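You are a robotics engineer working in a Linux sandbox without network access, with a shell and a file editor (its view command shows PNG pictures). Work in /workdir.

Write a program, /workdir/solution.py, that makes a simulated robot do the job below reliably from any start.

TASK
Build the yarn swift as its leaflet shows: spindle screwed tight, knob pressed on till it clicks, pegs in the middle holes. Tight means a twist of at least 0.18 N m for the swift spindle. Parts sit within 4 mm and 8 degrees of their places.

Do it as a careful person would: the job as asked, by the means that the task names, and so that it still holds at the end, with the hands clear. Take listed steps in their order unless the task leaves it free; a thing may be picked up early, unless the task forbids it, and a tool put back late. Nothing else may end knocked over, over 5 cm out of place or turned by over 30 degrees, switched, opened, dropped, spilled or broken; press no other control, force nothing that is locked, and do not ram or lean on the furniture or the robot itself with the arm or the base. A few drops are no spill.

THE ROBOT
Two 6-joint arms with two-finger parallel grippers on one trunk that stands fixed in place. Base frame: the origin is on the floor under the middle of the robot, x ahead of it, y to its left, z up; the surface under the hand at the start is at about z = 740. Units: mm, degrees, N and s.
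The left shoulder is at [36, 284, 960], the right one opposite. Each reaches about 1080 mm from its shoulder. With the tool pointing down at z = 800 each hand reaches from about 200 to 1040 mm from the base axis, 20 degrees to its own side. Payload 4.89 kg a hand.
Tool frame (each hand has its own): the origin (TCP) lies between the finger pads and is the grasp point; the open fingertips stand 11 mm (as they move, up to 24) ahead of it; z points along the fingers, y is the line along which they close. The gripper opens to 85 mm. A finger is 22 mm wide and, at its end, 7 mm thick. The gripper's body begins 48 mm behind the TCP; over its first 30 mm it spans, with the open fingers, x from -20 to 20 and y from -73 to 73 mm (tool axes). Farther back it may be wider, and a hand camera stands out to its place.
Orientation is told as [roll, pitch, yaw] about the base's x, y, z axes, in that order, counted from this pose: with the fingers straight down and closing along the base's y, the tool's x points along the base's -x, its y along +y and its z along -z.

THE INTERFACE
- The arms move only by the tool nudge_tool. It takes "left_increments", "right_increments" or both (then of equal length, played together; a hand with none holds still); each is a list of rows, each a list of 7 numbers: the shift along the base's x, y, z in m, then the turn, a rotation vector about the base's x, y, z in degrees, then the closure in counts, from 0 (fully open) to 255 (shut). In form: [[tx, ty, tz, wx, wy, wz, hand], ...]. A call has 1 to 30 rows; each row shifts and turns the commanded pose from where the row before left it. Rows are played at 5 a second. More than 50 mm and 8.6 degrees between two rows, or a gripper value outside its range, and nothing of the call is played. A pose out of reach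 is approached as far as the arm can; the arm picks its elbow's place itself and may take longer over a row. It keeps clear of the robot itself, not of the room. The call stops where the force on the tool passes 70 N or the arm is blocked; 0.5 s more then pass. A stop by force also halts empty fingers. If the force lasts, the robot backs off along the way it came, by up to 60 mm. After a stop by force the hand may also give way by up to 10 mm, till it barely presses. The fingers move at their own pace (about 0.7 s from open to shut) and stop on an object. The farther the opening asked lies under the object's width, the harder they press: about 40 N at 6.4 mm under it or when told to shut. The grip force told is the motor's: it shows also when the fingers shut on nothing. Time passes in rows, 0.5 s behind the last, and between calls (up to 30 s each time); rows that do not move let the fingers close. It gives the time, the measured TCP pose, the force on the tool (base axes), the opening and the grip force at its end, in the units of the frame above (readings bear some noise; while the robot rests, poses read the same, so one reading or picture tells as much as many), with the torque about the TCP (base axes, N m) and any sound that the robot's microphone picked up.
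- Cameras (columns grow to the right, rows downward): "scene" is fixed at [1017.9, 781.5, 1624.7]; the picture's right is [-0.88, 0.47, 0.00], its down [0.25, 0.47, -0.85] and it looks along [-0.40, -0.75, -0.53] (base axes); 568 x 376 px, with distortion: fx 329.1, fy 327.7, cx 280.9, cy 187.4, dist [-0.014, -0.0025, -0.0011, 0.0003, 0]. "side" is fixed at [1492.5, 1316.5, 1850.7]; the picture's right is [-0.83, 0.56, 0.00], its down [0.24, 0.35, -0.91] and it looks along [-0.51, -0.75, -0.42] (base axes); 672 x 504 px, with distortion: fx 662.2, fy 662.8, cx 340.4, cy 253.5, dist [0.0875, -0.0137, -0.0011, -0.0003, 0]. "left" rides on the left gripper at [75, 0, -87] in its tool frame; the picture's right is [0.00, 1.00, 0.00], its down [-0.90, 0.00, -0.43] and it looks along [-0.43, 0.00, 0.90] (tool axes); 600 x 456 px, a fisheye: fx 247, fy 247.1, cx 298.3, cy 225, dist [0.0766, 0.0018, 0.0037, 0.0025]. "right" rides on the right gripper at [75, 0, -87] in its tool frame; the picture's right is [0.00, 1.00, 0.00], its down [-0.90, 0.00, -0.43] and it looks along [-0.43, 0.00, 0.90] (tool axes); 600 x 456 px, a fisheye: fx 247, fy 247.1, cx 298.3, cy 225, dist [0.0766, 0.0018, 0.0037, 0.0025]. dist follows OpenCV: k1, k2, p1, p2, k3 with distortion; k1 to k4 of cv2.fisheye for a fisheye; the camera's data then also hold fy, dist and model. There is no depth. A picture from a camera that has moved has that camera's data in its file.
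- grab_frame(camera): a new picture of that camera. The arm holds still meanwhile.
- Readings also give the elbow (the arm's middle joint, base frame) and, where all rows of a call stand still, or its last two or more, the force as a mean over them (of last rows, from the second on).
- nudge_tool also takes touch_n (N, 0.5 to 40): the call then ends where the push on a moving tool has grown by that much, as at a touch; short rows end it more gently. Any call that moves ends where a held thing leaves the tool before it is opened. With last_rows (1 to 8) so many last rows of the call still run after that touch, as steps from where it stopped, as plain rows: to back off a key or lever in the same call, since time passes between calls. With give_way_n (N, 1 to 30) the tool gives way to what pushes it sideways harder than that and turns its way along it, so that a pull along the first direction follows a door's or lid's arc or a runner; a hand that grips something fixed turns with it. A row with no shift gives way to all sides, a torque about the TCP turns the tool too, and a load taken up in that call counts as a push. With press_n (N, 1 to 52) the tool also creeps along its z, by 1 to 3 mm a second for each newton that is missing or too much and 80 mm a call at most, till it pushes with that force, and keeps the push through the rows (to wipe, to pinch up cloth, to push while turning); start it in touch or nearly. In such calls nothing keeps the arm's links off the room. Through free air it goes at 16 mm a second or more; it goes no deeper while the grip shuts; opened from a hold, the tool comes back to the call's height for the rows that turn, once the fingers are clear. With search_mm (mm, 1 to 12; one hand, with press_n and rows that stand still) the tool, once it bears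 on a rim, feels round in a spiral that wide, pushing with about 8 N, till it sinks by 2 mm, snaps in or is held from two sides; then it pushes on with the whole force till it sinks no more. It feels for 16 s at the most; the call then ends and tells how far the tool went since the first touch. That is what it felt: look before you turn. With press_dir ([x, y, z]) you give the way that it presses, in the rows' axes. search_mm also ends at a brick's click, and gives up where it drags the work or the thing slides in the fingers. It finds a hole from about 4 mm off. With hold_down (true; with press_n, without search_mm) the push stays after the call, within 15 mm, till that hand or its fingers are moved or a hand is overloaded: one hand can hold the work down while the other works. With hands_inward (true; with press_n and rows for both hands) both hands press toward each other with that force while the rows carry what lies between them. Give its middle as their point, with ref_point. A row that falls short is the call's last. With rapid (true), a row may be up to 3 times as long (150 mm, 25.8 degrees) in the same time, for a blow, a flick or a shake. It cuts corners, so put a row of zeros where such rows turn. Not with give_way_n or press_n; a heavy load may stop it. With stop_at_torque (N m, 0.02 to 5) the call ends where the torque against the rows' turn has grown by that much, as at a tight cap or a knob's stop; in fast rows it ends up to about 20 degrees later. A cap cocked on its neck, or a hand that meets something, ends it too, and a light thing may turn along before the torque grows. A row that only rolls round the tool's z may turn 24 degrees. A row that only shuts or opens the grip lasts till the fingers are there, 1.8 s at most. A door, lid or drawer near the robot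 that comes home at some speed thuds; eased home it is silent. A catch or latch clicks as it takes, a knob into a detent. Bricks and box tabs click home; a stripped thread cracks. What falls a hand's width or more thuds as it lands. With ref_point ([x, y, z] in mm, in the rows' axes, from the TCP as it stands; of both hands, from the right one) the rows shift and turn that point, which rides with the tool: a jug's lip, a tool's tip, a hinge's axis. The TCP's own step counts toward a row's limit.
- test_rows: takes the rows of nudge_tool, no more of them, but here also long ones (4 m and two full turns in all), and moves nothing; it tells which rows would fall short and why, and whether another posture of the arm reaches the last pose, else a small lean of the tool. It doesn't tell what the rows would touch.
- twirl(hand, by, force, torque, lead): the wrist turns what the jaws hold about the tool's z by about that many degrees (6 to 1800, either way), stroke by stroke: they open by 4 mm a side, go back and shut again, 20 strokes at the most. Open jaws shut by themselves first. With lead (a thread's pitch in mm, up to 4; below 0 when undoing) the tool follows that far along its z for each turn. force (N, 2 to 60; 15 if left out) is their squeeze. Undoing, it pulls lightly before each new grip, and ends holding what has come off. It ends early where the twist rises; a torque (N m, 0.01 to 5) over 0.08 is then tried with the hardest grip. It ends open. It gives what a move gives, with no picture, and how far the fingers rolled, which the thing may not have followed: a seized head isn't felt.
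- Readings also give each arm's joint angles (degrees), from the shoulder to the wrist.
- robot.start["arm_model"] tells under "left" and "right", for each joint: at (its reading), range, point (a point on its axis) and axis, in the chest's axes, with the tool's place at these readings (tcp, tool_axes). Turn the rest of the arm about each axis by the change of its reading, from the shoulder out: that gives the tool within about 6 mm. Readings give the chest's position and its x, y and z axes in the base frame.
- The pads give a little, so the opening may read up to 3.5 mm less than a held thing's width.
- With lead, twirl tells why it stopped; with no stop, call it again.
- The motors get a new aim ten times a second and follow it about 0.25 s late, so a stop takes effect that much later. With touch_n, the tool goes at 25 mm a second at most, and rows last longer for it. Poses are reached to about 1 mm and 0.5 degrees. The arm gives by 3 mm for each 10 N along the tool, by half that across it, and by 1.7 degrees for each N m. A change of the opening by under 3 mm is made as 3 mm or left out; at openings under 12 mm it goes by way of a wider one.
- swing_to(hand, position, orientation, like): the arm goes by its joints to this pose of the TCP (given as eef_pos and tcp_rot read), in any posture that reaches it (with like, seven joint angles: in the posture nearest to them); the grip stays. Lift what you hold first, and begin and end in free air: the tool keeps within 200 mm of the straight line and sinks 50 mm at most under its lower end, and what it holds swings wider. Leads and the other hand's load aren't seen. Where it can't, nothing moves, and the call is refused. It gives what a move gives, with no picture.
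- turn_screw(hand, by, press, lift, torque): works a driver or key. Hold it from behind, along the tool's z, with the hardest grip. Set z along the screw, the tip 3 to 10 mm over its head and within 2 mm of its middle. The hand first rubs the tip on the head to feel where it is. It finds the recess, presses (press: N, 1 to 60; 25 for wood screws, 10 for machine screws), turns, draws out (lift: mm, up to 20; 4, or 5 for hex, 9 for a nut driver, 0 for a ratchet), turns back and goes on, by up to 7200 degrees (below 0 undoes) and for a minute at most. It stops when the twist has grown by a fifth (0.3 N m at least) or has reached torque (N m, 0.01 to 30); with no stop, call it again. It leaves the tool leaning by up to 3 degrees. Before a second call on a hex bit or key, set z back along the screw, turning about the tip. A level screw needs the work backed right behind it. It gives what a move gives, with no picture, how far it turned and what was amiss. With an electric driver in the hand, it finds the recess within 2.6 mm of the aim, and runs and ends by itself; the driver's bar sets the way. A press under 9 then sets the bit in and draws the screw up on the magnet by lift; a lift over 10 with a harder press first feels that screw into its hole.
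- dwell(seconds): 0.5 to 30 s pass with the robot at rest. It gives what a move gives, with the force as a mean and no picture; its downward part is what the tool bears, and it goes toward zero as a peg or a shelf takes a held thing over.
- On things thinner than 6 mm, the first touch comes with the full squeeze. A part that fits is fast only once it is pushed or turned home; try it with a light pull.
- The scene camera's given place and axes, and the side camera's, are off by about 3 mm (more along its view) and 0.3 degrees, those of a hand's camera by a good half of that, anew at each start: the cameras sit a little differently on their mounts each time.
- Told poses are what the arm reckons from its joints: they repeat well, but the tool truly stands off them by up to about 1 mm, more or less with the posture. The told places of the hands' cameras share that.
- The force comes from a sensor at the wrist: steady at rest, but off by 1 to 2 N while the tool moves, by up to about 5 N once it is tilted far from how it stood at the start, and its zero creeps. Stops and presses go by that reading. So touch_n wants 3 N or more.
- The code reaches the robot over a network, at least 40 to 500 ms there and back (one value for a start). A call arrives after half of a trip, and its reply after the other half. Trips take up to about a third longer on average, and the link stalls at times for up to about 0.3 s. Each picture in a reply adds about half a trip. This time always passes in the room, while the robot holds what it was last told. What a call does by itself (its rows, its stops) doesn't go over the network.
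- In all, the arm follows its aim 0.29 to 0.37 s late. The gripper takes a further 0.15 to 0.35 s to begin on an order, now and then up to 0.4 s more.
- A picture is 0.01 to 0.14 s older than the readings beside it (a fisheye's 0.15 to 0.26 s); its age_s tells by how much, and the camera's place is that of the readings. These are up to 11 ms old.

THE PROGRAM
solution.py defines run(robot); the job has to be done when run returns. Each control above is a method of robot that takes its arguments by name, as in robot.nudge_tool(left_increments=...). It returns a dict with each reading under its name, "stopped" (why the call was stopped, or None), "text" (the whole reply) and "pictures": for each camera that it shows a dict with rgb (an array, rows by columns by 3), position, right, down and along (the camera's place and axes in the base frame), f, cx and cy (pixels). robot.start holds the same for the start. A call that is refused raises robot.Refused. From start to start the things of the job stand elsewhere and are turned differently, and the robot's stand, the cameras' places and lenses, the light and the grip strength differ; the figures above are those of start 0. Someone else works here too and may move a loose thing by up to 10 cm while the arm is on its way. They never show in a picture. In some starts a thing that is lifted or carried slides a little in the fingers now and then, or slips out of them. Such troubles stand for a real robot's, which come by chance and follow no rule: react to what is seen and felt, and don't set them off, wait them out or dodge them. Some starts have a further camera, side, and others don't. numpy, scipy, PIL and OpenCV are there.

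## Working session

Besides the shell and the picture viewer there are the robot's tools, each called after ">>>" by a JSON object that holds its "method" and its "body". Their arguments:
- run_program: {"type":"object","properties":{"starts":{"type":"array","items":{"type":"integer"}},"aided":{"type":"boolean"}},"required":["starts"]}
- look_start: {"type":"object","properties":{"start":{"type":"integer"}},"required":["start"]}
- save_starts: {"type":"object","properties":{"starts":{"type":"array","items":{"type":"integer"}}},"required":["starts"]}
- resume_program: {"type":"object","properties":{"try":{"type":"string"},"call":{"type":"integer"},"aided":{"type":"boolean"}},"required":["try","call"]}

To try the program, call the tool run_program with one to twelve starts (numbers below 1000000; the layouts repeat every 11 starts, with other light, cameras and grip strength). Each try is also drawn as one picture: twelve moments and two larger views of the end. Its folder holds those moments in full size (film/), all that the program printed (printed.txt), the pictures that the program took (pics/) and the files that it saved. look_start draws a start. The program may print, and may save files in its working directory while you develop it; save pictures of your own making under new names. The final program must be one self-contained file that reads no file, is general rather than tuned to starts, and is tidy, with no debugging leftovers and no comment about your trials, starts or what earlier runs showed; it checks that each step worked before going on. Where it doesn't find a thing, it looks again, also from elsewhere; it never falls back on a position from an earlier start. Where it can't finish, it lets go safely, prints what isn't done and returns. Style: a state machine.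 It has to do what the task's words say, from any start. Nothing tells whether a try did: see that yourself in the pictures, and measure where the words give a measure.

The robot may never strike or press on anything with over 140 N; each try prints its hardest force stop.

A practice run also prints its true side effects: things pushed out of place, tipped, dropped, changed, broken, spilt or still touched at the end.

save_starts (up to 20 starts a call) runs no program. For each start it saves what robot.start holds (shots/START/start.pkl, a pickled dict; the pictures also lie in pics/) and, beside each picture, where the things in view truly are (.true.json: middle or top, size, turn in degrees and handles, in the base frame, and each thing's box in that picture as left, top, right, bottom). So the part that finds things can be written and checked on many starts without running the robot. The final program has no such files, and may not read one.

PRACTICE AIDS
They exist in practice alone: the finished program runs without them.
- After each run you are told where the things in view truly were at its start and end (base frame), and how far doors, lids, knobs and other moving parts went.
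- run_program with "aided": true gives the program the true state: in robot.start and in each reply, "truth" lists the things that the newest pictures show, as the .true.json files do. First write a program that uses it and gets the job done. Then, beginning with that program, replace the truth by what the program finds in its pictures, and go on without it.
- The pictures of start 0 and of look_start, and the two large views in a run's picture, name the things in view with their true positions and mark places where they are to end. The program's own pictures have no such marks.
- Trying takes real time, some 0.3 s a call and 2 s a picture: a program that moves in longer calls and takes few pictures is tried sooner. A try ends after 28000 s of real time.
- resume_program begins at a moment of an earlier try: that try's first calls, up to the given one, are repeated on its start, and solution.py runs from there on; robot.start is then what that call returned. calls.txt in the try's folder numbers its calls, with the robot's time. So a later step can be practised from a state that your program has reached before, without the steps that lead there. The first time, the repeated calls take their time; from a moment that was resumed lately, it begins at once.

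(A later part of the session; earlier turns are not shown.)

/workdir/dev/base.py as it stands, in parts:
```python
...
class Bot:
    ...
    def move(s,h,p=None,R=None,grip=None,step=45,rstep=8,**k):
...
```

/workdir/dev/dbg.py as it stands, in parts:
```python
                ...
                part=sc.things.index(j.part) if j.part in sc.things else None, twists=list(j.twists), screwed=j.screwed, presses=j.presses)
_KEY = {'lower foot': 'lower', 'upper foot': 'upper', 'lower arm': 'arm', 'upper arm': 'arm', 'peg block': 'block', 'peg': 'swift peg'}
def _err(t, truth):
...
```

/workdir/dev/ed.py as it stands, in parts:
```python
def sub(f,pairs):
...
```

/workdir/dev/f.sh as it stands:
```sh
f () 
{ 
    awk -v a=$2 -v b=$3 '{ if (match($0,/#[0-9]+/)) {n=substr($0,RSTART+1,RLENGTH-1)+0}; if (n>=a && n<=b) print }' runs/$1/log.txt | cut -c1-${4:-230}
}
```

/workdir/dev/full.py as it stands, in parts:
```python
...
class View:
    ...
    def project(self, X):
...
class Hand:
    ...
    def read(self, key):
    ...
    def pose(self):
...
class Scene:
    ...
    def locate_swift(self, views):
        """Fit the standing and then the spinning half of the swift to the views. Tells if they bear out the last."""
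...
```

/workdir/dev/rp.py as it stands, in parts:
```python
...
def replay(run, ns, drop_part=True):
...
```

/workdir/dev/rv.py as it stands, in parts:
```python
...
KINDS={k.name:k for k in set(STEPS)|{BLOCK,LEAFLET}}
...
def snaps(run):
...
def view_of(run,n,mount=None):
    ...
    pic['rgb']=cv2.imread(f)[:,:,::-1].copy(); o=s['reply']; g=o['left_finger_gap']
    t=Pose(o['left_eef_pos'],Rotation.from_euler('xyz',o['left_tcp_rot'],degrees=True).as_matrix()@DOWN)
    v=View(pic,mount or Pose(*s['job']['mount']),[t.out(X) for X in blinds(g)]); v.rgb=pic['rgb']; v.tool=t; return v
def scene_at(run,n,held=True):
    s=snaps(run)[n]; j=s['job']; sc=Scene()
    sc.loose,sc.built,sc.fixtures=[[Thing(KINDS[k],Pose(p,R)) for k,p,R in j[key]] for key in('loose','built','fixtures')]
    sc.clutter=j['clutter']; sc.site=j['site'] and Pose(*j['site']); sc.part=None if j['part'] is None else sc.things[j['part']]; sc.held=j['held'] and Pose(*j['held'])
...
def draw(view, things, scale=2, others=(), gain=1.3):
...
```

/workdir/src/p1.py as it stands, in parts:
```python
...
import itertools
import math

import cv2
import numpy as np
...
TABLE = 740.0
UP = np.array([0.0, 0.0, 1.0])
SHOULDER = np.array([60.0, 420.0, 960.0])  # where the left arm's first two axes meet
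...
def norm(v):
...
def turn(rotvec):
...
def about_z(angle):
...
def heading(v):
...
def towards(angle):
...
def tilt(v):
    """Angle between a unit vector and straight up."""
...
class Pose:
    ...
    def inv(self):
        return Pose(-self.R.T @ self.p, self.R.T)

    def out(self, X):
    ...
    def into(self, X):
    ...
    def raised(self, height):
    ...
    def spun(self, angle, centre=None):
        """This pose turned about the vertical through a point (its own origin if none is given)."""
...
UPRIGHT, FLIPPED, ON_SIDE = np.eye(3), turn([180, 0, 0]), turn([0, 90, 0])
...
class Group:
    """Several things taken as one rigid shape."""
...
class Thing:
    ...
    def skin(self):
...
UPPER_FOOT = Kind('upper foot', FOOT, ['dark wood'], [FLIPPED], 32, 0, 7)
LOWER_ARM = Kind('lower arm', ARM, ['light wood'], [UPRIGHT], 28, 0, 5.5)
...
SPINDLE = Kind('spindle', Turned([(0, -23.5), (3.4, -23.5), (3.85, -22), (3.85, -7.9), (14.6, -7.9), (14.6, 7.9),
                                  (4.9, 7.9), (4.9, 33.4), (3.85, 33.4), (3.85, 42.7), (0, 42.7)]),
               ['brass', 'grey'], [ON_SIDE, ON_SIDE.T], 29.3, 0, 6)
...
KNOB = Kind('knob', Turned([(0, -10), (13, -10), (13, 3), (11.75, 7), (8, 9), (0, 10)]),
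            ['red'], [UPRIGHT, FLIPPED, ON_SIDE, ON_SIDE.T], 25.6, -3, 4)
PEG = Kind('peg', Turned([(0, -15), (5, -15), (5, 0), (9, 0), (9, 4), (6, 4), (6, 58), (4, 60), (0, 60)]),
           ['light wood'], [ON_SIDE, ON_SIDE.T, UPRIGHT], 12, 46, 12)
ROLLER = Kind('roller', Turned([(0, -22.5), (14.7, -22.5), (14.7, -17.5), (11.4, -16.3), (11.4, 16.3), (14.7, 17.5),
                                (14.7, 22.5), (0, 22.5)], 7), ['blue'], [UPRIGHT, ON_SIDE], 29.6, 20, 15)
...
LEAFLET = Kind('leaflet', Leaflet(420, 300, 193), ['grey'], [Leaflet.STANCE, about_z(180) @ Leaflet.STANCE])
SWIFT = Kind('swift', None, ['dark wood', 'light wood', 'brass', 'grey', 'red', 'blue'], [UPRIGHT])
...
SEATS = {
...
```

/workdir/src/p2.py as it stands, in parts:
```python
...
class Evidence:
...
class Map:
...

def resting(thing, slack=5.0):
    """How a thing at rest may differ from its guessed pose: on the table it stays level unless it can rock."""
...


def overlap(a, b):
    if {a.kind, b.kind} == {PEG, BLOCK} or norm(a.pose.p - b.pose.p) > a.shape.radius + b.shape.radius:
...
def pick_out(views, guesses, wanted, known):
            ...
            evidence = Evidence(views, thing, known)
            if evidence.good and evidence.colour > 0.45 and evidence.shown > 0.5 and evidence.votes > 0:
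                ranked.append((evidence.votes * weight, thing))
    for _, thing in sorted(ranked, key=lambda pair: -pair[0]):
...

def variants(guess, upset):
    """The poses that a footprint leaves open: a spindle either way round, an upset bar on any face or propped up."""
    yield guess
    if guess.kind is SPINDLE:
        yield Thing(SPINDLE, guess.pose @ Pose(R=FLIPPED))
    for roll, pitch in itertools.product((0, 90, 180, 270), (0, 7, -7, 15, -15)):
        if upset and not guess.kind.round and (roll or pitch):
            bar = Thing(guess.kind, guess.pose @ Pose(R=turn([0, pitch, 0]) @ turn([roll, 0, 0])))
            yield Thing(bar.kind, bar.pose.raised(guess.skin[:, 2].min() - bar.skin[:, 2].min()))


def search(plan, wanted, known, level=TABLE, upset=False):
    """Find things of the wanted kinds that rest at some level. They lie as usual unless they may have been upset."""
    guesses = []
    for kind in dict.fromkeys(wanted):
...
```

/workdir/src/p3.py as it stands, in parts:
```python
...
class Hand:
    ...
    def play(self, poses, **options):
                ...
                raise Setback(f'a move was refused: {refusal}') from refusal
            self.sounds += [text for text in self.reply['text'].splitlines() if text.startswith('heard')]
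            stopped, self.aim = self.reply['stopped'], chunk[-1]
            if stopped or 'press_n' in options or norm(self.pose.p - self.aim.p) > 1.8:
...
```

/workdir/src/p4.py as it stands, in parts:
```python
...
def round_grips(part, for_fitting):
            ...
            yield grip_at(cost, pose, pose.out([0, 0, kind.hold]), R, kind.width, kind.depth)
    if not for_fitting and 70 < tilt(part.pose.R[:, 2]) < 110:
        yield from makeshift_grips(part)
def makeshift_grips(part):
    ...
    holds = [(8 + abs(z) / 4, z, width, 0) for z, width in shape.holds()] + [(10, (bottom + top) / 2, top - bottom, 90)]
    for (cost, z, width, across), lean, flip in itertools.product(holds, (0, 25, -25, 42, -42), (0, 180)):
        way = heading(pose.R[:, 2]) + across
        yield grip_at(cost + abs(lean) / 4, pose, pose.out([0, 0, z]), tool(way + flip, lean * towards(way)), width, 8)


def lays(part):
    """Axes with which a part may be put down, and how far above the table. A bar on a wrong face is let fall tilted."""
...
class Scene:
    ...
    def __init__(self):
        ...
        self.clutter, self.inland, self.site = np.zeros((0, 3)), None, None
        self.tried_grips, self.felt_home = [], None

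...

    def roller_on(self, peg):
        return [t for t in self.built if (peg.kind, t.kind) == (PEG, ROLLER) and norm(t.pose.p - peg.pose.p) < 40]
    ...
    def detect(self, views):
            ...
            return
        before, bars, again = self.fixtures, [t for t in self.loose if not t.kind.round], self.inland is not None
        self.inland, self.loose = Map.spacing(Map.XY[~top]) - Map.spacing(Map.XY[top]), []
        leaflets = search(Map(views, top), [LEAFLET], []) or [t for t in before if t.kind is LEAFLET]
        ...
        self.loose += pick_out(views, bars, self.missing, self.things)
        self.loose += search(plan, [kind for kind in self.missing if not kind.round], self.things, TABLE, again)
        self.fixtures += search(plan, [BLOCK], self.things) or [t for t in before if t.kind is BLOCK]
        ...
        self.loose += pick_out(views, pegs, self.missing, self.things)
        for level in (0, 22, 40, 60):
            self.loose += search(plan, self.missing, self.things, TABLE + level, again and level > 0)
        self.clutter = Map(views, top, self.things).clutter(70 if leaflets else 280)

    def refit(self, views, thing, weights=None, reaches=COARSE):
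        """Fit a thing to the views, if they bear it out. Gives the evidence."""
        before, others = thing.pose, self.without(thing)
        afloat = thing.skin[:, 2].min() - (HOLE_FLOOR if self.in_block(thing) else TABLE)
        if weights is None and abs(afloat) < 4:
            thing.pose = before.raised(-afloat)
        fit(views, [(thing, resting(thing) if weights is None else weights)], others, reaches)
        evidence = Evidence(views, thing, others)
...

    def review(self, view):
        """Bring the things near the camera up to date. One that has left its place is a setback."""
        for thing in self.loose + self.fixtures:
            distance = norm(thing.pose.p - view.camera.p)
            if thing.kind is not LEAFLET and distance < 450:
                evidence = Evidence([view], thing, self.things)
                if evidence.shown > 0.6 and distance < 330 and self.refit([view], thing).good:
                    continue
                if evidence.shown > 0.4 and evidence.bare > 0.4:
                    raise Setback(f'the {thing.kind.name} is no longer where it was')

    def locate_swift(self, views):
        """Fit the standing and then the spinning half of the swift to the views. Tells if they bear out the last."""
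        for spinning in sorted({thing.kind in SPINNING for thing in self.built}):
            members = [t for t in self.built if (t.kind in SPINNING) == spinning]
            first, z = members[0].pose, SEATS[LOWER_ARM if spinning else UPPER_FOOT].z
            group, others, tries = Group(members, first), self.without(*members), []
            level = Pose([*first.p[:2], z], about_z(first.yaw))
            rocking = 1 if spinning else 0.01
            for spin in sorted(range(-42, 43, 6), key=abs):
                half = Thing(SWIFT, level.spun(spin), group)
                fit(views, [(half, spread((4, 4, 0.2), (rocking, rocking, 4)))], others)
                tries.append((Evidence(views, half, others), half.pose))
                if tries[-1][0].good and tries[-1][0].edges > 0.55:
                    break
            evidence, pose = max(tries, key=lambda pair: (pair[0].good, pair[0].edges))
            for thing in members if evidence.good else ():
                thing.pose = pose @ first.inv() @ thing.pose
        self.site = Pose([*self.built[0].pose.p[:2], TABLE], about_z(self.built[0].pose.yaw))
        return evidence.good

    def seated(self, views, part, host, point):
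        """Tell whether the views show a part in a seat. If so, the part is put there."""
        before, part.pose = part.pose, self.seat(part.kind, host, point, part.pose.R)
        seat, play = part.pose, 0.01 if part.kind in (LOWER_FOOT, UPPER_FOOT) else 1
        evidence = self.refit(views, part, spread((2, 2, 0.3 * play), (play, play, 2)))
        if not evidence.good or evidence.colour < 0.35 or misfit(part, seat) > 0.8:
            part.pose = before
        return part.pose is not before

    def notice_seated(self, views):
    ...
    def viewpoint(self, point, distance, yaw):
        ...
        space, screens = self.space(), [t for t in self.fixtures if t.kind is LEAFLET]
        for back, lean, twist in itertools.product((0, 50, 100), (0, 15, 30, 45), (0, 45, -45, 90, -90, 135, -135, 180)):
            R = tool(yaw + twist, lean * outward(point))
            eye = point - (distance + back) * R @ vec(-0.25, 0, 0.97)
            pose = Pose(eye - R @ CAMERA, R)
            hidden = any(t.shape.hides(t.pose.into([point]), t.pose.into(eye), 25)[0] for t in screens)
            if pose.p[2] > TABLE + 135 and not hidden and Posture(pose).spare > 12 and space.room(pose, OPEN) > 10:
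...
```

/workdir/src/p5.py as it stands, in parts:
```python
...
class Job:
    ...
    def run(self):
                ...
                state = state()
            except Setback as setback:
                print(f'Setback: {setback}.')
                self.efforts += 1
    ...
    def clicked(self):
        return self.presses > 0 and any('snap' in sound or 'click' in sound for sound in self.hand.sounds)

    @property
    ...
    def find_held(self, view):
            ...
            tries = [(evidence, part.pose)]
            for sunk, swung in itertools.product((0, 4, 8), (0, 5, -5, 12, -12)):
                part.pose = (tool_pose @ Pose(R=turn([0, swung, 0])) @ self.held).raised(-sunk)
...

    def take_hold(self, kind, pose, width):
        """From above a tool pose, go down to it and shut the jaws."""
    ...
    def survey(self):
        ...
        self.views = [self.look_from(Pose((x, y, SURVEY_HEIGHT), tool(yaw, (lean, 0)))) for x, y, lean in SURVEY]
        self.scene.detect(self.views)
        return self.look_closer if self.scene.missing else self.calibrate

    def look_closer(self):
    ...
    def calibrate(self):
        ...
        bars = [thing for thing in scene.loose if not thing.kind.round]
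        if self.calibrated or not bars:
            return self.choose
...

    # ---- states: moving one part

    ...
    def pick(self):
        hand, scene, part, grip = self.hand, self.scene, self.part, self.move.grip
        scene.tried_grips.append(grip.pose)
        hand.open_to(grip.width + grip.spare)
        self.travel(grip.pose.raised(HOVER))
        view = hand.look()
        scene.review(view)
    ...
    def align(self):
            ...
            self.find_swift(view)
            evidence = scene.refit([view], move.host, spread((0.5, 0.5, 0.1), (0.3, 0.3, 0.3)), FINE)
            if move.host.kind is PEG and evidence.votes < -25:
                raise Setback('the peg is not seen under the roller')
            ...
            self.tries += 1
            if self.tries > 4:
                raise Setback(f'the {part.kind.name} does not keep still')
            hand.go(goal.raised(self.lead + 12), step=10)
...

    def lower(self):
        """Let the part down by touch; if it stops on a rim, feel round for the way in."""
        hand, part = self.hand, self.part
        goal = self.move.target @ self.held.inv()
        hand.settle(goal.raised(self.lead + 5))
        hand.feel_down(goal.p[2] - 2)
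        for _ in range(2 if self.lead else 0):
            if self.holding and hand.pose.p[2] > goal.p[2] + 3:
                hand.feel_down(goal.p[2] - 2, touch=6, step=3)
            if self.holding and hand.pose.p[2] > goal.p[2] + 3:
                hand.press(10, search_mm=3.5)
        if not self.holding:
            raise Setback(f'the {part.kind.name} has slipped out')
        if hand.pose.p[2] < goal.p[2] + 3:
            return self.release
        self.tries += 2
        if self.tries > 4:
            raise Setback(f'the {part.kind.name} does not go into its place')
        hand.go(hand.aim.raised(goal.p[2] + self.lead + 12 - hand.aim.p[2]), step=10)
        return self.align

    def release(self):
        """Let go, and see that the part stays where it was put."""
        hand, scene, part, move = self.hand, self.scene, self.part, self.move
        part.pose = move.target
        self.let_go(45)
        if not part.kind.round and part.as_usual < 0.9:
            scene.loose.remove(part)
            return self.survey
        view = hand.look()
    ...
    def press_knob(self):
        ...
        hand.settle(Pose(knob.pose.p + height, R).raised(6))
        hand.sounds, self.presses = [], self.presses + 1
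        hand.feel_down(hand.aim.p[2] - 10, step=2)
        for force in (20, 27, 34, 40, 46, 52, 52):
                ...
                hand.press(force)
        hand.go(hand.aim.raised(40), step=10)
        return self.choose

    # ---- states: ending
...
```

```bash
cd /workdir && . dev/f.sh; f 025_start116 686 716 200 | grep -v "detect:" | awk '!/refit roller/ || ++c%5==1' | head -44;  f 025_start117 1249 1259 200 | head -16
```

```text
#686 t=1228.9 carry roller
#688 t=1239.6 align roller
      refit roller [ 673.9 -200.   896. ] d [ 0.4 -0.1 -0. ] w [-0.2 -0.1 -0. ] shown 0.9 col 0.95 bare 0.00 edges 0.53 votes 25  err [-0.1 -0.   0. ] ttilt 0
      refit roller [ 675.7 -201.6  893.2] d [-2.   2.7 -3.6] w [9.5 9.6 0. ] shown 0.9 col 0.95 bare 0.00 edges 0.70 votes 61  err [ 1.7 -1.6 -2.8] ttilt 0
      refit roller [ 674.6 -200.7  894.9] d [-3.1  3.6  2.2] w [ 7.7  7.9 -0. ] shown 0.9 col 0.95 bare 0.00 edges 0.65 votes 42  err [ 0.6 -0.7 -1.1] ttilt 0
      refit roller [ 674.6 -200.7  894.9] d [-3.1  3.6  6.1] w [7.8 7.9 0. ] shown 0.9 col 0.95 bare 0.00 edges 0.64 votes 46  err [ 0.6 -0.7 -1.1] ttilt 0
      swift lower foot [ 655.1 -114.1  749.9] yaw 61.1 d [-0.1 -0.1  0.1] w [ 0.  -0.  -0.1] edges 0.59  err [-0.9 -2.1 -0.1] yaw 0.1 ttilt 0
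      swift lower arm [ 655.7 -113.1  792. ] yaw 102.3 d [ 0.5 -0.1  0.1] w [-0.5  0.1 -0.2] edges 0.56  err [-1.3 -1.1 -0. ] yaw -0.7 ttilt 0
      refit peg [ 674.7 -199.9  800.8] d [ 0.6  0.7 -0. ] w [-0.1  0.1 -0. ] shown 0.5 col 0.86 bare 0.00 edges 0.29 votes 22  err [-2.2  0.2  0.3] ttilt 0
#690 t=1240.6 lower roller
      #694 1247.0 {'touch_n': 5} p [ 672.2 -196.3  905.2] F [0.2, -1.6, -0.2] M [0.22, 0.04, 0.02] gap 27.6 | stopped in row 7 (left hand): the force on the tool changed by as much as was asked; the c
      #695 1248.6 {'touch_n': 6} p [ 673.  -197.   903.3] F [0.5, -1.4, 0.3] M [0.2, 0.05, 0.01] gap 27.6 | stopped in row 4 (left hand): the force on the tool changed by as much as was asked; the com
      #696 1254.1 {'press_n': 10, 'search_mm': 3.5} p [ 671.9 -196.   888.3] F [0.7, -1.1, 3.2] M [0.18, 0.04, 0.02] gap 27.3 | the left tool went since the first touch: [0.0, 0.7, -14.0] / heard: pop
      #697 1255.7 {'touch_n': 6} p [ 672.3 -195.7  888. ] F [0.4, -1.0, 2.8] M [0.22, 0.01, 0.02] gap 27.3 | stopped in row 4 (left hand): the force on the tool changed by as much as was asked; the co
      #698 1263.3 {'press_n': 10, 'search_mm': 3.5} p [ 670.3 -193.4  880.9] F [0.3, -0.1, 3.1] M [0.29, 0.05, 0.06] gap 27.3 | the left tool went since the first touch: [-1.8, 2.9, -5.8] / stopped in
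      high [-0.7  1.3 67.9]
#699 t=1265.2 align roller
      refit roller [ 669.4 -193.3  893.7] d [0. 0. 0.] w [0. 0. 0.] shown 0.9 col 0.33 bare 0.20 edges 0.22 votes -33 BAD err [-11.6  10.7 -11.3] ttilt 43
      refit roller [ 669.4 -193.3  889.7] d [0. 0. 0.] w [0. 0. 0.] shown 1.0 col 0.23 bare 0.26 edges 0.22 votes -50 BAD err [-11.6  10.7 -15.3] ttilt 43
      refit roller [ 669.4 -193.3  885.7] d [0. 0. 0.] w [0. 0. 0.] shown 0.9 col 0.22 bare 0.28 edges 0.17 votes -59 BAD err [-11.6  10.7 -19.3] ttilt 43
      swift lower foot [ 655.5 -114.8  749.9] yaw 61.1 d [ 0.3 -0.8 -0. ] w [-0. -0. -0.] edges 0.48  err [-1.5 -1.8 -0.1] yaw 0.1 ttilt 0
      swift lower arm [ 655.8 -113.5  792.1] yaw 114.4 d [ 0.2 -0.4  0.1] w [ 0.4 -0.1 12.1] edges 0.82  err [-1.2 -0.5  0.1] yaw -0.6 ttilt 0
      refit peg [ 692.5 -194.7  800.5] d [-0.2 -0.2  0. ] w [0.1 0.  0. ] shown 0.7 col 0.78 bare 0.00 edges 0.52 votes 44  err [-1.4  0.3 -0. ] ttilt 0
   SETBACK #703 in align: the hand did not get there: out of reach
#703 t=1270.4 recover roller
#703 t=1270.4 carry roller
#705 t=1278.5 align roller
      refit roller [737.4  39.2 775.1] d [0. 0. 0.] w [0. 0. 0.] shown 0.9 col 0.78 bare 0.21 edges 0.34 votes -8 BAD err [-4.6  2.2 -6.9] ttilt 29
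      refit roller [737.4  39.2 771.1] d [0. 0. 0.] w [0. 0. 0.] shown 0.9 col 0.72 bare 0.27 edges 0.38 votes -17 BAD err [ -4.6   2.2 -10.9] ttilt 29
      refit roller [737.4  39.2 767.1] d [0. 0. 0.] w [0. 0. 0.] shown 0.9 col 0.66 bare 0.33 edges 0.37 votes -14 BAD err [ -4.6   2.2 -14.9] ttilt 29
#708 t=1282.1 align roller
      refit roller [734.6  40.6 776.7] d [ 1.8 -1.2  1.7] w [-2.5 -4.5  0.1] shown 0.9 col 0.99 bare 0.00 edges 0.50 votes 36  err [-2.4  0.6  0.7] ttilt 6
      refit roller [734.7  40.7 776.2] d [ 1.9 -1.1  5.1] w [-2.6 -4.4 -0. ] shown 0.9 col 0.99 bare 0.00 edges 0.45 votes 31  err [-2.3  0.7  0.2] ttilt 6
      refit roller [734.7  40.7 772.9] d [ 1.9 -1.   5.9] w [-2.7 -4.4 -0.1] shown 0.9 col 0.99 bare 0.01 edges 0.56 votes 27  err [-2.3  0.7 -3.1] ttilt 6
#710 t=1283.2 lower roller
      #712 1286.5 {'touch_n': 5} p [737.9  39.2 789.2] F [-1.2, 1.2, 0.7] M [-0.15, -0.11, 0.13] gap 27.3 | stopped in row 2 (left hand): the force on the tool changed by as much as was asked; the com
      high [-0.5 -0.1  2.5]
#712 t=1286.5 release roller
#716 t=1291.3 choose roller
#716 t=1291.3 examine roller
   SETBACK #716 in examine: there is no clear way for the hand
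#716 t=1291.3 recover roller
#716 t=1291.3 survey roller
   SETBACK #716 in survey: there is no clear way for the hand
#1249 t=2505.0 choose roller
#1249 t=2505.0 inspect roller
      swift lower foot [687.5 -38.9 750. ] yaw 42.9 d [0. 0. 0.] w [-0. -0. -0.] edges 0.10  err [-0.5 -0.9  0. ] yaw -1.1 ttilt 0
      swift lower arm [686.2 -38.5 791.4] yaw 88.9 d [-1.8 -0.2  0.2] w [0.4 2.  0.2] edges 0.38  err [-1.8  0.5 -0.6] yaw -0.1 ttilt 0
      refit peg [ 683.3 -129.1  799.9] d [-1.1  2.4 -0.1] w [-0.6 -0.1  0.1] shown 0.6 col 0.63 bare 0.00 edges 0.81 votes 47  err [-2.2 -0.9  1.3] ttilt 0
      refit peg [593.5 -36.7 799.9] d [ 2.9 -0.1 -0.1] w [0.  0.9 0.1] shown 0.4 col 0.74 bare 0.00 edges 0.75 votes 38  err [-2.2 -0.2  1.4] ttilt 0
      refit peg [781.3 -41.2 800. ] d [0. 0. 0.] w [-0.  0.  0.] shown 0.6 col 0.48 bare 0.00 edges 0.21 votes -17 BAD err [ 5.1 -2.4  1.5] ttilt 0
      refit roller [ 684.  -129.4  826.5] d [-0.7 -0.7  0. ] w [-1.1 -0.9  0.2] shown 2.5 col 0.98 bare 0.00 edges 0.59 votes 100  err [-1.  -1.4  0.5] ttilt 0
      refit roller [595.5 -37.3 826.5] d [-1.2  0.4 -0. ] w [-0.8 -0.3  0.2] shown 2.6 col 0.98 bare 0.00 edges 0.72 votes 161  err [-1.5 -0.3  0.5] ttilt 0
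      refit roller [777.3 -41.1 826.4] d [-4.6 -0.4 -0.1] w [-0.6 -1.6 -0.1] shown 2.4 col 0.93 bare 0.00 edges 0.68 votes 189  err [ 0.3 -1.1  0.4] ttilt 0
      refit peg [687.5  52.4 799.9] d [-0.4 -2.  -0.1] w [ 0.6 -0.  -0.1] shown 0.4 col 0.76 bare 0.00 edges 0.88 votes 46  err [-0.9 -0.3  1.4] ttilt 0
      refit roller [688.2  51.6 826.5] d [-0.6  0.7 -0. ] w [ 0.1 -0.9 -0.2] shown 2.5 col 0.88 bare 0.00 edges 0.79 votes 226  err [-0.8 -0.4  0.5] ttilt 0
   SETBACK #1259 in inspect: a peg is not seen in its place
#1259 t=2523.3 recover roller
#1259 t=2523.3 survey roller
      swift lower foot [687.5 -38.9 750. ] yaw 42.9 d [0. 0. 0.] w [-0. -0. -0.] edges 0.19 BAD err [-0.5 -0.9  0. ] yaw -1.1 ttilt 0
```

```bash
cd /workdir && export OMP_NUM_THREADS=1 && cat > /tmp/t7.py <<'EOF'
exec(open('/workdir/dev/rv.py').read())
ims=[]
for run,n,st in [('025_start116',690,'align'),('025_start116',701,'align'),('025_start117',1255,'inspect'),('025_start118',789,'look_closer'),('025_start119',484,'examine'),('025_start119',544,'examine')]:
    S=snaps(run); n=min((k for k in S if S[k]['state']==st),key=lambda k:abs(k-n))
    v=view_of(run,n); sc=scene_at(run,n); sc.locate_swift([v])
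    im=draw(v,([sc.part] if sc.part else [])+sc.built,2,gain=1.1)
    c=v.project(sc.part.pose.p if sc.part and st!='look_closer' and st!='inspect' else sc.site.p+40*UP)*2
    ims.append(cv2.getRectSubPix(im,(520,420),tuple(map(float,c)))); print(run,n)
cv2.imwrite('/tmp/b.png',np.vstack([np.hstack(ims[:3]),np.hstack(ims[3:])]))
EOF
python3 /tmp/t7.py
```

```text
025_start116 690
025_start116 701
025_start117 1256
025_start118 789
025_start119 484
025_start119 544
```

View /tmp/b.png

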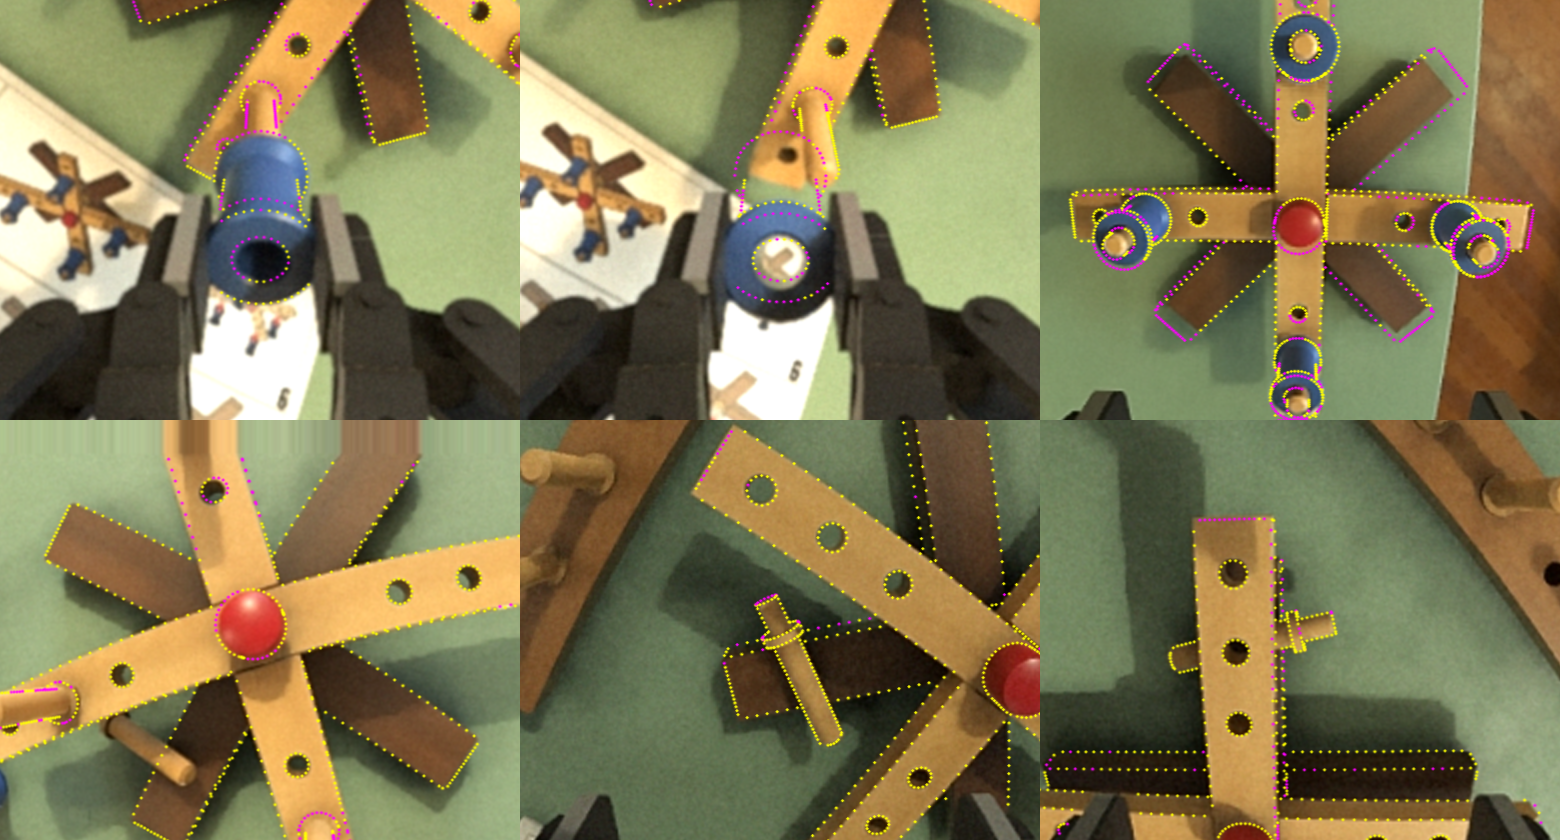

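```bash
cd /workdir && export OMP_NUM_THREADS=1 && cat > /tmp/e4.py <<'EOF'
import sys; sys.path.insert(0,'/workdir/dev')
from ed import sub
sub('src/p1.py',[
("""        return Pose(-self.R.T @ self.p, self.R.T)
""","""        back = np.linalg.inv(self.R)
        return Pose(-back @ self.p, back)
"""),
])
sub('src/p2.py',[
(("def resting(","def overlap("),'''def resting(thing, slack=5.0, sag=0.3):
    """How a thing at rest may differ from its guessed pose: on the table it stays level unless it can rock."""
    axis = thing.pose.R[:, 2]
    if thing.kind.round and 20 < tilt(axis) < 160:
        return spread((slack, slack, 2), (0.01, 8, 2 * slack), about_z(heading(axis)))
    if not thing.kind.round and abs(thing.pose.R[2, 0]) > 0.035:
        return spread((slack, slack, 4), (4, 4, slack))
    if thing.kind is LEAFLET or thing.pose.p[2] < TABLE + 28:
        return spread((slack, slack, sag), (0.01, 0.01, 0.01 if thing.kind.round else slack))
    return spread((slack, slack, 1), (1, 1, 0.01 if thing.kind.round else slack))


def borne(thing, others):
    """Tell whether a thing touches the table or another thing."""
    return thing.skin[:, 2].min() < TABLE + 7 or any(other.distance(thing.skin).min() < 4 for other in others)


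'''),
("""            if evidence.good and evidence.colour > 0.45 and evidence.shown > 0.5 and evidence.votes > 0:
""","""            if evidence.good and evidence.colour > 0.45 and evidence.shown > 0.5 and evidence.votes > 0 and borne(thing, known):
"""),
(("def variants(","def search("),'''def variants(guess, upset):
    """The poses that a footprint leaves open: a spindle either way round; after an upset, any face and a slant."""
    kind = guess.kind
    turns = [UPRIGHT, FLIPPED] if kind is SPINDLE else [UPRIGHT]
    if upset and not kind.round:
        turns = [turn([0, pitch, 0]) @ turn([roll, 0, 0]) for roll in (0, 90, 180, 270) for pitch in (0, 7, -7, 15, -15)]
    elif upset and kind in (SPINDLE, PEG, ROLLER) and abs(guess.pose.R[2, 2]) < 0.5:
        turns = [turn([0, pitch, 0]) @ R for R in turns for pitch in (0, 16, -16, 32, -32)]
    for R in turns:
        thing = Thing(kind, guess.pose @ Pose(R=R))
        yield Thing(kind, thing.pose.raised(guess.skin[:, 2].min() - thing.skin[:, 2].min()))


'''),
])
sub('src/p3.py',[
("""            self.sounds += [text for text in self.reply['text'].splitlines() if text.startswith('heard')]
""","""            for sounds in re.findall(r'^heard: (.*)', self.reply['text'], re.MULTILINE):
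                self.sounds += re.findall(r'\\w+', sounds)
"""),
])
sub('src/p1.py',[("import math\n","import math\nimport re\n")])
sub('src/p4.py',[
("""    for (cost, z, width, across), lean, flip in itertools.product(holds, (0, 25, -25, 42, -42), (0, 180)):
        way = heading(pose.R[:, 2]) + across
        yield grip_at(cost + abs(lean) / 4, pose, pose.out([0, 0, z]), tool(way + flip, lean * towards(way)), width, 8)
""","""    for (cost, z, width, across), lean, flip in itertools.product(holds, (0, 25, -25, 42, -42), (0, 180)):
        way = heading(pose.R[:, 2]) + across
        for depth in (8, 3.5) if lean == 0 else (8,):
            yield grip_at(cost + abs(lean) / 4 + 8 - depth, pose, pose.out([0, 0, z]),
                          tool(way + flip, lean * towards(way)), width, depth)
"""),
("if not for_fitting and 70 < tilt(part.pose.R[:, 2]) < 110:","if not for_fitting and 50 < tilt(part.pose.R[:, 2]) < 130:"),
("self.tried_grips, self.felt_home = [], None","self.tried_grips, self.missed_at, self.felt_home = [], [], None"),
("""    def roller_on(self, peg):""","""    def afloat(self, thing):
        return thing.skin[:, 2].min() - (HOLE_FLOOR if self.in_block(thing) else TABLE)

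    def roller_on(self, peg):"""),
("""        before, bars, again = self.fixtures, [t for t in self.loose if not t.kind.round], self.inland is not None
""","""        before, bars, upset = self.fixtures, [t for t in self.loose if not t.kind.round], self.site is not None
"""),
("self.things, TABLE, again)","self.things, TABLE, upset)"),
("""        for level in (0, 22, 40, 60):
            self.loose += search(plan, self.missing, self.things, TABLE + level, again and level > 0)
""","""        self.loose += search(plan, self.missing, self.things)
        plan = Map(views, plan.area, self.things)
        for level in (0, 22, 40, 60) if upset else ():
            self.loose += search(plan, self.missing, self.things, TABLE + level, upset)
"""),
("""        before, others = thing.pose, self.without(thing)
        afloat = thing.skin[:, 2].min() - (HOLE_FLOOR if self.in_block(thing) else TABLE)
        if weights is None and abs(afloat) < 4:
            thing.pose = before.raised(-afloat)
""","""        before, others = thing.pose, self.without(thing)
        if weights is None and abs(self.afloat(thing)) < 4:
            thing.pose = before.raised(-self.afloat(thing))
"""),
(("    def review(","    def seated("),'''    def review(self, view):
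        """Bring the things near the camera up to date. One that has left its place is a setback, once for each place."""
        for thing in self.loose + self.fixtures:
            distance = norm(thing.pose.p - view.camera.p)
            if thing.kind is not LEAFLET and distance < 450:
                evidence = Evidence([view], thing, self.things)
                if evidence.shown > 0.6 and distance < 330 and self.refit([view], thing).good:
                    continue
                if evidence.shown > 0.4 and evidence.bare > 0.4 and all(norm(thing.pose.p - p) > 6 for p in self.missed_at):
                    self.missed_at.append(thing.pose.p)
                    raise Setback(f'the {thing.kind.name} is no longer where it was')

    def refit_piece(self, views, members, starts, weights, enough):
        """Fit parts as one piece, trying poses of the first until enough edges match. Tells if the views bear it out."""
        first, others, tries = members[0].pose, self.without(*members), []
        shape = Group(members, first)
        for start in starts:
            piece = Thing(SWIFT, start, shape)
            fit(views, [(piece, weights)], others)
            evidence = Evidence(views, piece, others)
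            tries.append((evidence.good, evidence.votes, piece.pose))
            if evidence.good and evidence.edges > enough:
                break
        good, _, pose = max(tries, key=lambda entry: entry[:2])
        for thing in members if good else ():
            thing.pose = pose @ first.inv() @ thing.pose
        return good

    def locate_swift(self, views):
        """Fit the swift to the views: its standing half, its spinning half, then each arm within the play of their joint.

        Tells if the views bear out the upper of the halves.
        """
        standing, good = [thing for thing in self.built if thing.kind not in SPINNING], False
        for members, z, rocking in ((standing, SEATS[UPPER_FOOT].z, 0.01), (self.spinning, SEATS[LOWER_ARM].z, 1)):
            if members:
                level = Pose([*members[0].pose.p[:2], z], about_z(members[0].pose.yaw))
                starts = [level.spun(spin) for spin in sorted(range(-42, 43, 6), key=abs)]
                good = self.refit_piece(views, members, starts, spread((4, 4, 0.2), (rocking, rocking, 4)), 0.55)
        for arm in self.spinning[:2] if good and len(self.spinning) > 1 else ():
            members = [arm] + [thing for thing in self.spinning[2:] if abs(arm.pose.into(thing.pose.p)[1]) < 20]
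            starts = [arm.pose.spun(spin) for spin in (0, 1.5, -1.5)]
            self.refit_piece(views, members, starts, spread((0.7, 0.7, 0.2), (0.5, 0.5, 1.5)), 0.75)
        self.site = Pose([*self.built[0].pose.p[:2], TABLE], about_z(self.built[0].pose.yaw))
        return good

'''),
("""        for back, lean, twist in itertools.product((0, 50, 100), (0, 15, 30, 45), (0, 45, -45, 90, -90, 135, -135, 180)):
""","""        twists = (0, 45, -45, 90, -90, 135, -135, 180)
        for margin, back, lean, twist in itertools.product((25, 0), (0, 50, 100), (0, 15, 30, 45), twists):
"""),
("t.pose.into(eye), 25)[0]","t.pose.into(eye), margin)[0]"),
])
sub('src/p5.py',[
("            except Setback as setback:\n","            except (Setback, ValueError) as setback:\n"),
("""        return self.presses > 0 and any('snap' in sound or 'click' in sound for sound in self.hand.sounds)
""","""        \"\"\"The knob snaps as it goes home, and pops if an arm levers it off again.\"\"\"
        sounds = [sound for sound in self.hand.sounds if sound in ('snap', 'click', 'pop')]
        return self.scene.fitted(KNOB) is not None and sounds[-1:] not in ([], ['pop'])
"""),
("""        return self.look_closer if self.scene.missing else self.calibrate
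""","""        if not self.calibrated and any(not thing.kind.round for thing in self.scene.loose):
            return self.calibrate
        return self.look_closer if self.scene.missing else self.choose
"""),
("""        scene.detect(self.views)
        return self.calibrate
""","""        scene.detect(self.views)
        return self.choose if self.calibrated else self.calibrate
"""),
(("        if self.calibrated or not bars:","    # ---- states: moving one part"),'''        if not bars:
            raise Setback('neither a foot nor an arm is to be seen')
        bar = min(bars, key=lambda thing: norm(thing.pose.p - SHOULDER))
        views = [self.look_at(bar.pose.p, 220, yaw) for yaw in (0, 110, -110)]
        near = [t for t in scene.things if t.kind is not LEAFLET and norm(t.pose.p - bar.pose.p) < 200]
        for thing in near:
            thing.pose = thing.pose.raised(-scene.afloat(thing))
        guesses = [(thing, resting(thing, sag=0.02)) for thing in near]
        fit(views, guesses, scene.without(*near), WIDE, spread((2.5, 2.5, 5), (0.3, 0.3, 0.3)))
        if not all(Evidence([view], bar, scene.things).good for view in views):
            raise Setback(f'the views of the {bar.kind.name} do not agree')
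        hand.mount, self.calibrated = views[0].told.inv() @ views[0].camera, True
        for view in self.views:
            view.camera = view.told @ hand.mount
        scene.detect(self.views)
        return self.look_closer if scene.missing else self.choose

'''),
("""        scene.tried_grips.append(grip.pose)
""","""        scene.tried_grips.append(grip.pose)
        if part.kind is KNOB:
            hand.sounds = []
"""),
("""            evidence = scene.refit([view], move.host, spread((0.5, 0.5, 0.1), (0.3, 0.3, 0.3)), FINE)
""","""            play = 1 if move.host.kind is PEG else 0.3
            evidence = scene.refit([view], move.host, spread((0.5, 0.5, 0.1), (play, play, 0.3)), FINE)
"""),
(("    def lower(self):","    def release(self):"),'''    def lower(self):
        """Let the part down by touch. If it stops on a rim, feel round for the way in.

        A push on an arm can lever the knob off, so pegs and rollers get a second look before that.
        """
        hand, part = self.hand, self.part
        goal, on_arm = self.move.target @ self.held.inv(), self.move.step and part.kind in (PEG, ROLLER)
        bottom = goal.raised(0 if on_arm else -2)
        above, inside = goal.raised(self.lead + 5), bottom.raised(max(0, self.lead - 3))
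        hand.settle(above)
        hand.play(path(above, inside, 1.5) + path(inside, bottom, 4), touch_n=5)
        searched = False
        for _ in range(2 if self.lead else 0):
            if self.holding and hand.pose.p[2] > goal.p[2] + 3:
                hand.feel_down(bottom.p[2], touch=4 if on_arm else 6, step=1.5 if on_arm else 3)
            if self.holding and hand.pose.p[2] > goal.p[2] + 3 and not (on_arm and (searched or self.tries < 2)):
                hand.press(10, search_mm=3.5)
                searched = True
        if not self.holding:
            raise Setback(f'the {part.kind.name} has slipped out')
        if hand.pose.p[2] < goal.p[2] + 3 and not (on_arm and searched and self.swung()):
            return self.release
        self.tries += 2
        if self.tries > 6:
            raise Setback(f'the {part.kind.name} does not go into its place')
        hand.go(hand.aim.raised(goal.p[2] + self.lead + 12 - hand.aim.p[2]), step=10)
        return self.align

'''),
("""    def take_hold(self""","""    def swung(self):
        \"\"\"Tell whether the held part has swung in the jaws, away from the upright.\"\"\"
        self.find_held(self.hand.look())
        return tilt(self.part.pose.R[:, 2]) > 9

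    def take_hold(self"""),
("(0, 4, 8), (0, 5, -5, 12, -12)","(0, 4, 8), (0, 5, -5, 12, -12, 24, -24, 38, -38)"),
("""            if self.tries > 4:
                raise Setback(f'the {part.kind.name} does not keep still')""","""            if self.tries > 6:
                raise Setback(f'the {part.kind.name} does not keep still')"""),
("""        hand.sounds, self.presses = [], self.presses + 1
""",""),
("""        hand.go(hand.aim.raised(40), step=10)
        return self.choose
""","""        self.presses = 0 if self.clicked else self.presses + 1
        hand.go(hand.aim.raised(40), step=10)
        return self.choose
"""),
])
s=open('dev/rv.py').read().replace("[[Thing(KINDS[k],Pose(p,R)) for k,p,R in j[key]]","[[Thing(KINDS[k],Pose(p,Rotation.from_matrix(R).as_matrix())) for k,p,R in j[key]]"); open('dev/rv.py','w').write(s)
EOF
python3 /tmp/e4.py && python3 dev/build.py && cat > /tmp/t9.py <<'EOF'
exec(open('/workdir/dev/rp.py').read())
def show(m): return type(m).__name__, m and (m[0].pose.p,m[0].width,round(tilt(-m[0].pose.R[:,2])),m[1].p if isinstance(m,Move) else m[1],m[2:3]) if not isinstance(m,Drag) else m
S=snaps('025_start116'); o=S[716]['reply']; t=Pose(o['left_eef_pos'],Rotation.from_euler('xyz',o['left_tcp_rot'],degrees=True).as_matrix()@DOWN); q=Posture(t); print(t.p,yaw_and_lean(t.R),q.roll,q.spare,o['left_joint angles'])
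for run,ns in [('025_start117',(538,556)),('025_start118',(768,786)),('025_start118',(586,604)),('025_start119',(463,481))]:
    sc,vs=replay(run,ns)
    print([ (x['centre'],x.get('tilt')) for x in snaps(run)[min(n for n in snaps(run) if n>=ns[0])]['truth'] if 'swift peg' in x['name']])
    for part in [t for t in sc.loose if t.kind is PEG and not sc.in_block(t)]:
        t0=time.process_time(); print('  PLAN',show(sc.plan(part,0)),f'{time.process_time()-t0:.1f}s')
EOF
python3 /tmp/t9.py | grep -v roller
```

```text
[737.4  39.8 834. ] (-30.05565296255313, array([-26.8,  15.7])) -7.804335574391103 0.36603389438585054 [20.9, 79.4, 0.0, 2.6, 51.2, 94.9, -7.8]
025_start117 [541, 544, 547, 550, 553, 556] survey built 8 -> 8 missing ['peg'] 31s clutter 960
    peg [ 458.7 -191.9  766.5] tilt 0 usual -0.0 
    peg [ 462.8 -236.9  766.6] tilt 0 usual 0.0 
[([690.0, 49.0, 822.0], 0), ([552.0, -69.0, 778.0], 0), ([460.0, -192.0, 788.0], 0), ([465.0, -237.0, 788.0], 0)]
025_start118 [771, 774, 777, 780, 783, 786] survey built 9 -> 10 missing [] 14s clutter 914
    peg [654.3  61.3 749.9] tilt 64 usual -0.9 
[([673.0, 51.0, 760.0], 65), ([652.0, 76.0, 822.0], 0), ([713.0, 186.0, 822.0], 0), ([764.0, 13.0, 822.0], 0)]
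  PLAN ('Move', (array([694.9,  38. , 793.5]), np.float64(12.0), 0, array([548., -36., 749.]), (False,))) 0.8s
025_start118 [589, 592, 595, 598, 601, 604] survey built 7 -> 7 missing [] 14s clutter 794
    peg [458.5 -14.6 766.2] tilt 0 usual 0.0 
    peg [455.  -59.9 766.2] tilt 0 usual 0.0 
    peg [ 450.8 -104.5  766.2] tilt 0 usual 0.0 
    peg [655.5  60.  749.9] tilt 63 usual -0.89 
[([673.0, 50.0, 761.0], 64), ([458.0, -14.0, 788.0], 0), ([454.0, -59.0, 788.0], 0), ([450.0, -104.0, 788.0], 0)]
  PLAN ('Move', (array([695.2,  36.5, 794.9]), np.float64(12.0), 0, array([560., -36., 749.]), (False,))) 0.7s
025_start119 [466, 469, 472, 475, 478, 481] survey built 7 -> 7 missing [] 21s clutter 960
    peg [443.1 -83.7 766.6] tilt 0 usual -0.0 
    peg [454.7  50.9 766.6] tilt 0 usual -0.0 
    peg [447.  -38.7 766.6] tilt 0 usual -0.0 
    peg [549.9 -61.5 767.7] tilt 91 usual -1.0 
[([454.0, 51.0, 788.0], 0), ([568.0, -75.0, 766.0], 90), ([447.0, -39.0, 788.0], 0), ([443.0, -84.0, 788.0], 0)]
  PLAN ('Turning', (array([673.4, -23.5, 811.6]), np.float64(28.000000000000036), 0, -22, ())) 2.5s
```

```bash
cd /workdir && wc -l src/*.py solution.py && ls dev runs | head -120
```

```text
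   345 src/p1.py
   326 src/p2.py
   246 src/p3.py
   488 src/p4.py
   475 src/p5.py
  1880 solution.py
  3760 total
dev:
base.py
build.py
cam.py
col.py
dbg.py
dims.py
dims2.py
dry.py
e1.py
e2.py
e3.py
e4.py
e5.py
e6.py
ed.py
f.sh
full.py
lay.py
m0.py
mont.py
old_solution.py
rp.py
rv.py
sm.py
t1.py
t2.py
v0.py

runs:
002_start0
003_start0
004_start0
005_start0
006_start4
007_start4
008_start4
009_start4
010_start4
011_start4
013_start4
014_start4
015_start4
016_start4
017_start0
017_start1
017_start10
017_start12
017_start2
017_start3
017_start31
017_start4
017_start5
017_start6
017_start7
017_start8
018_start0
018_start6
019_start0
019_start4
020_start0
020_start1
020_start2
020_start3
020_start5
020_start7
021_start10
021_start4
021_start6
021_start8
022_start4
023_start100
023_start101
023_start102
023_start103
023_start104
023_start105
023_start106
023_start107
024_start108
024_start109
024_start110
024_start111
024_start112
024_start113
025_start114
025_start115
025_start116
025_start117
025_start118
025_start119
```

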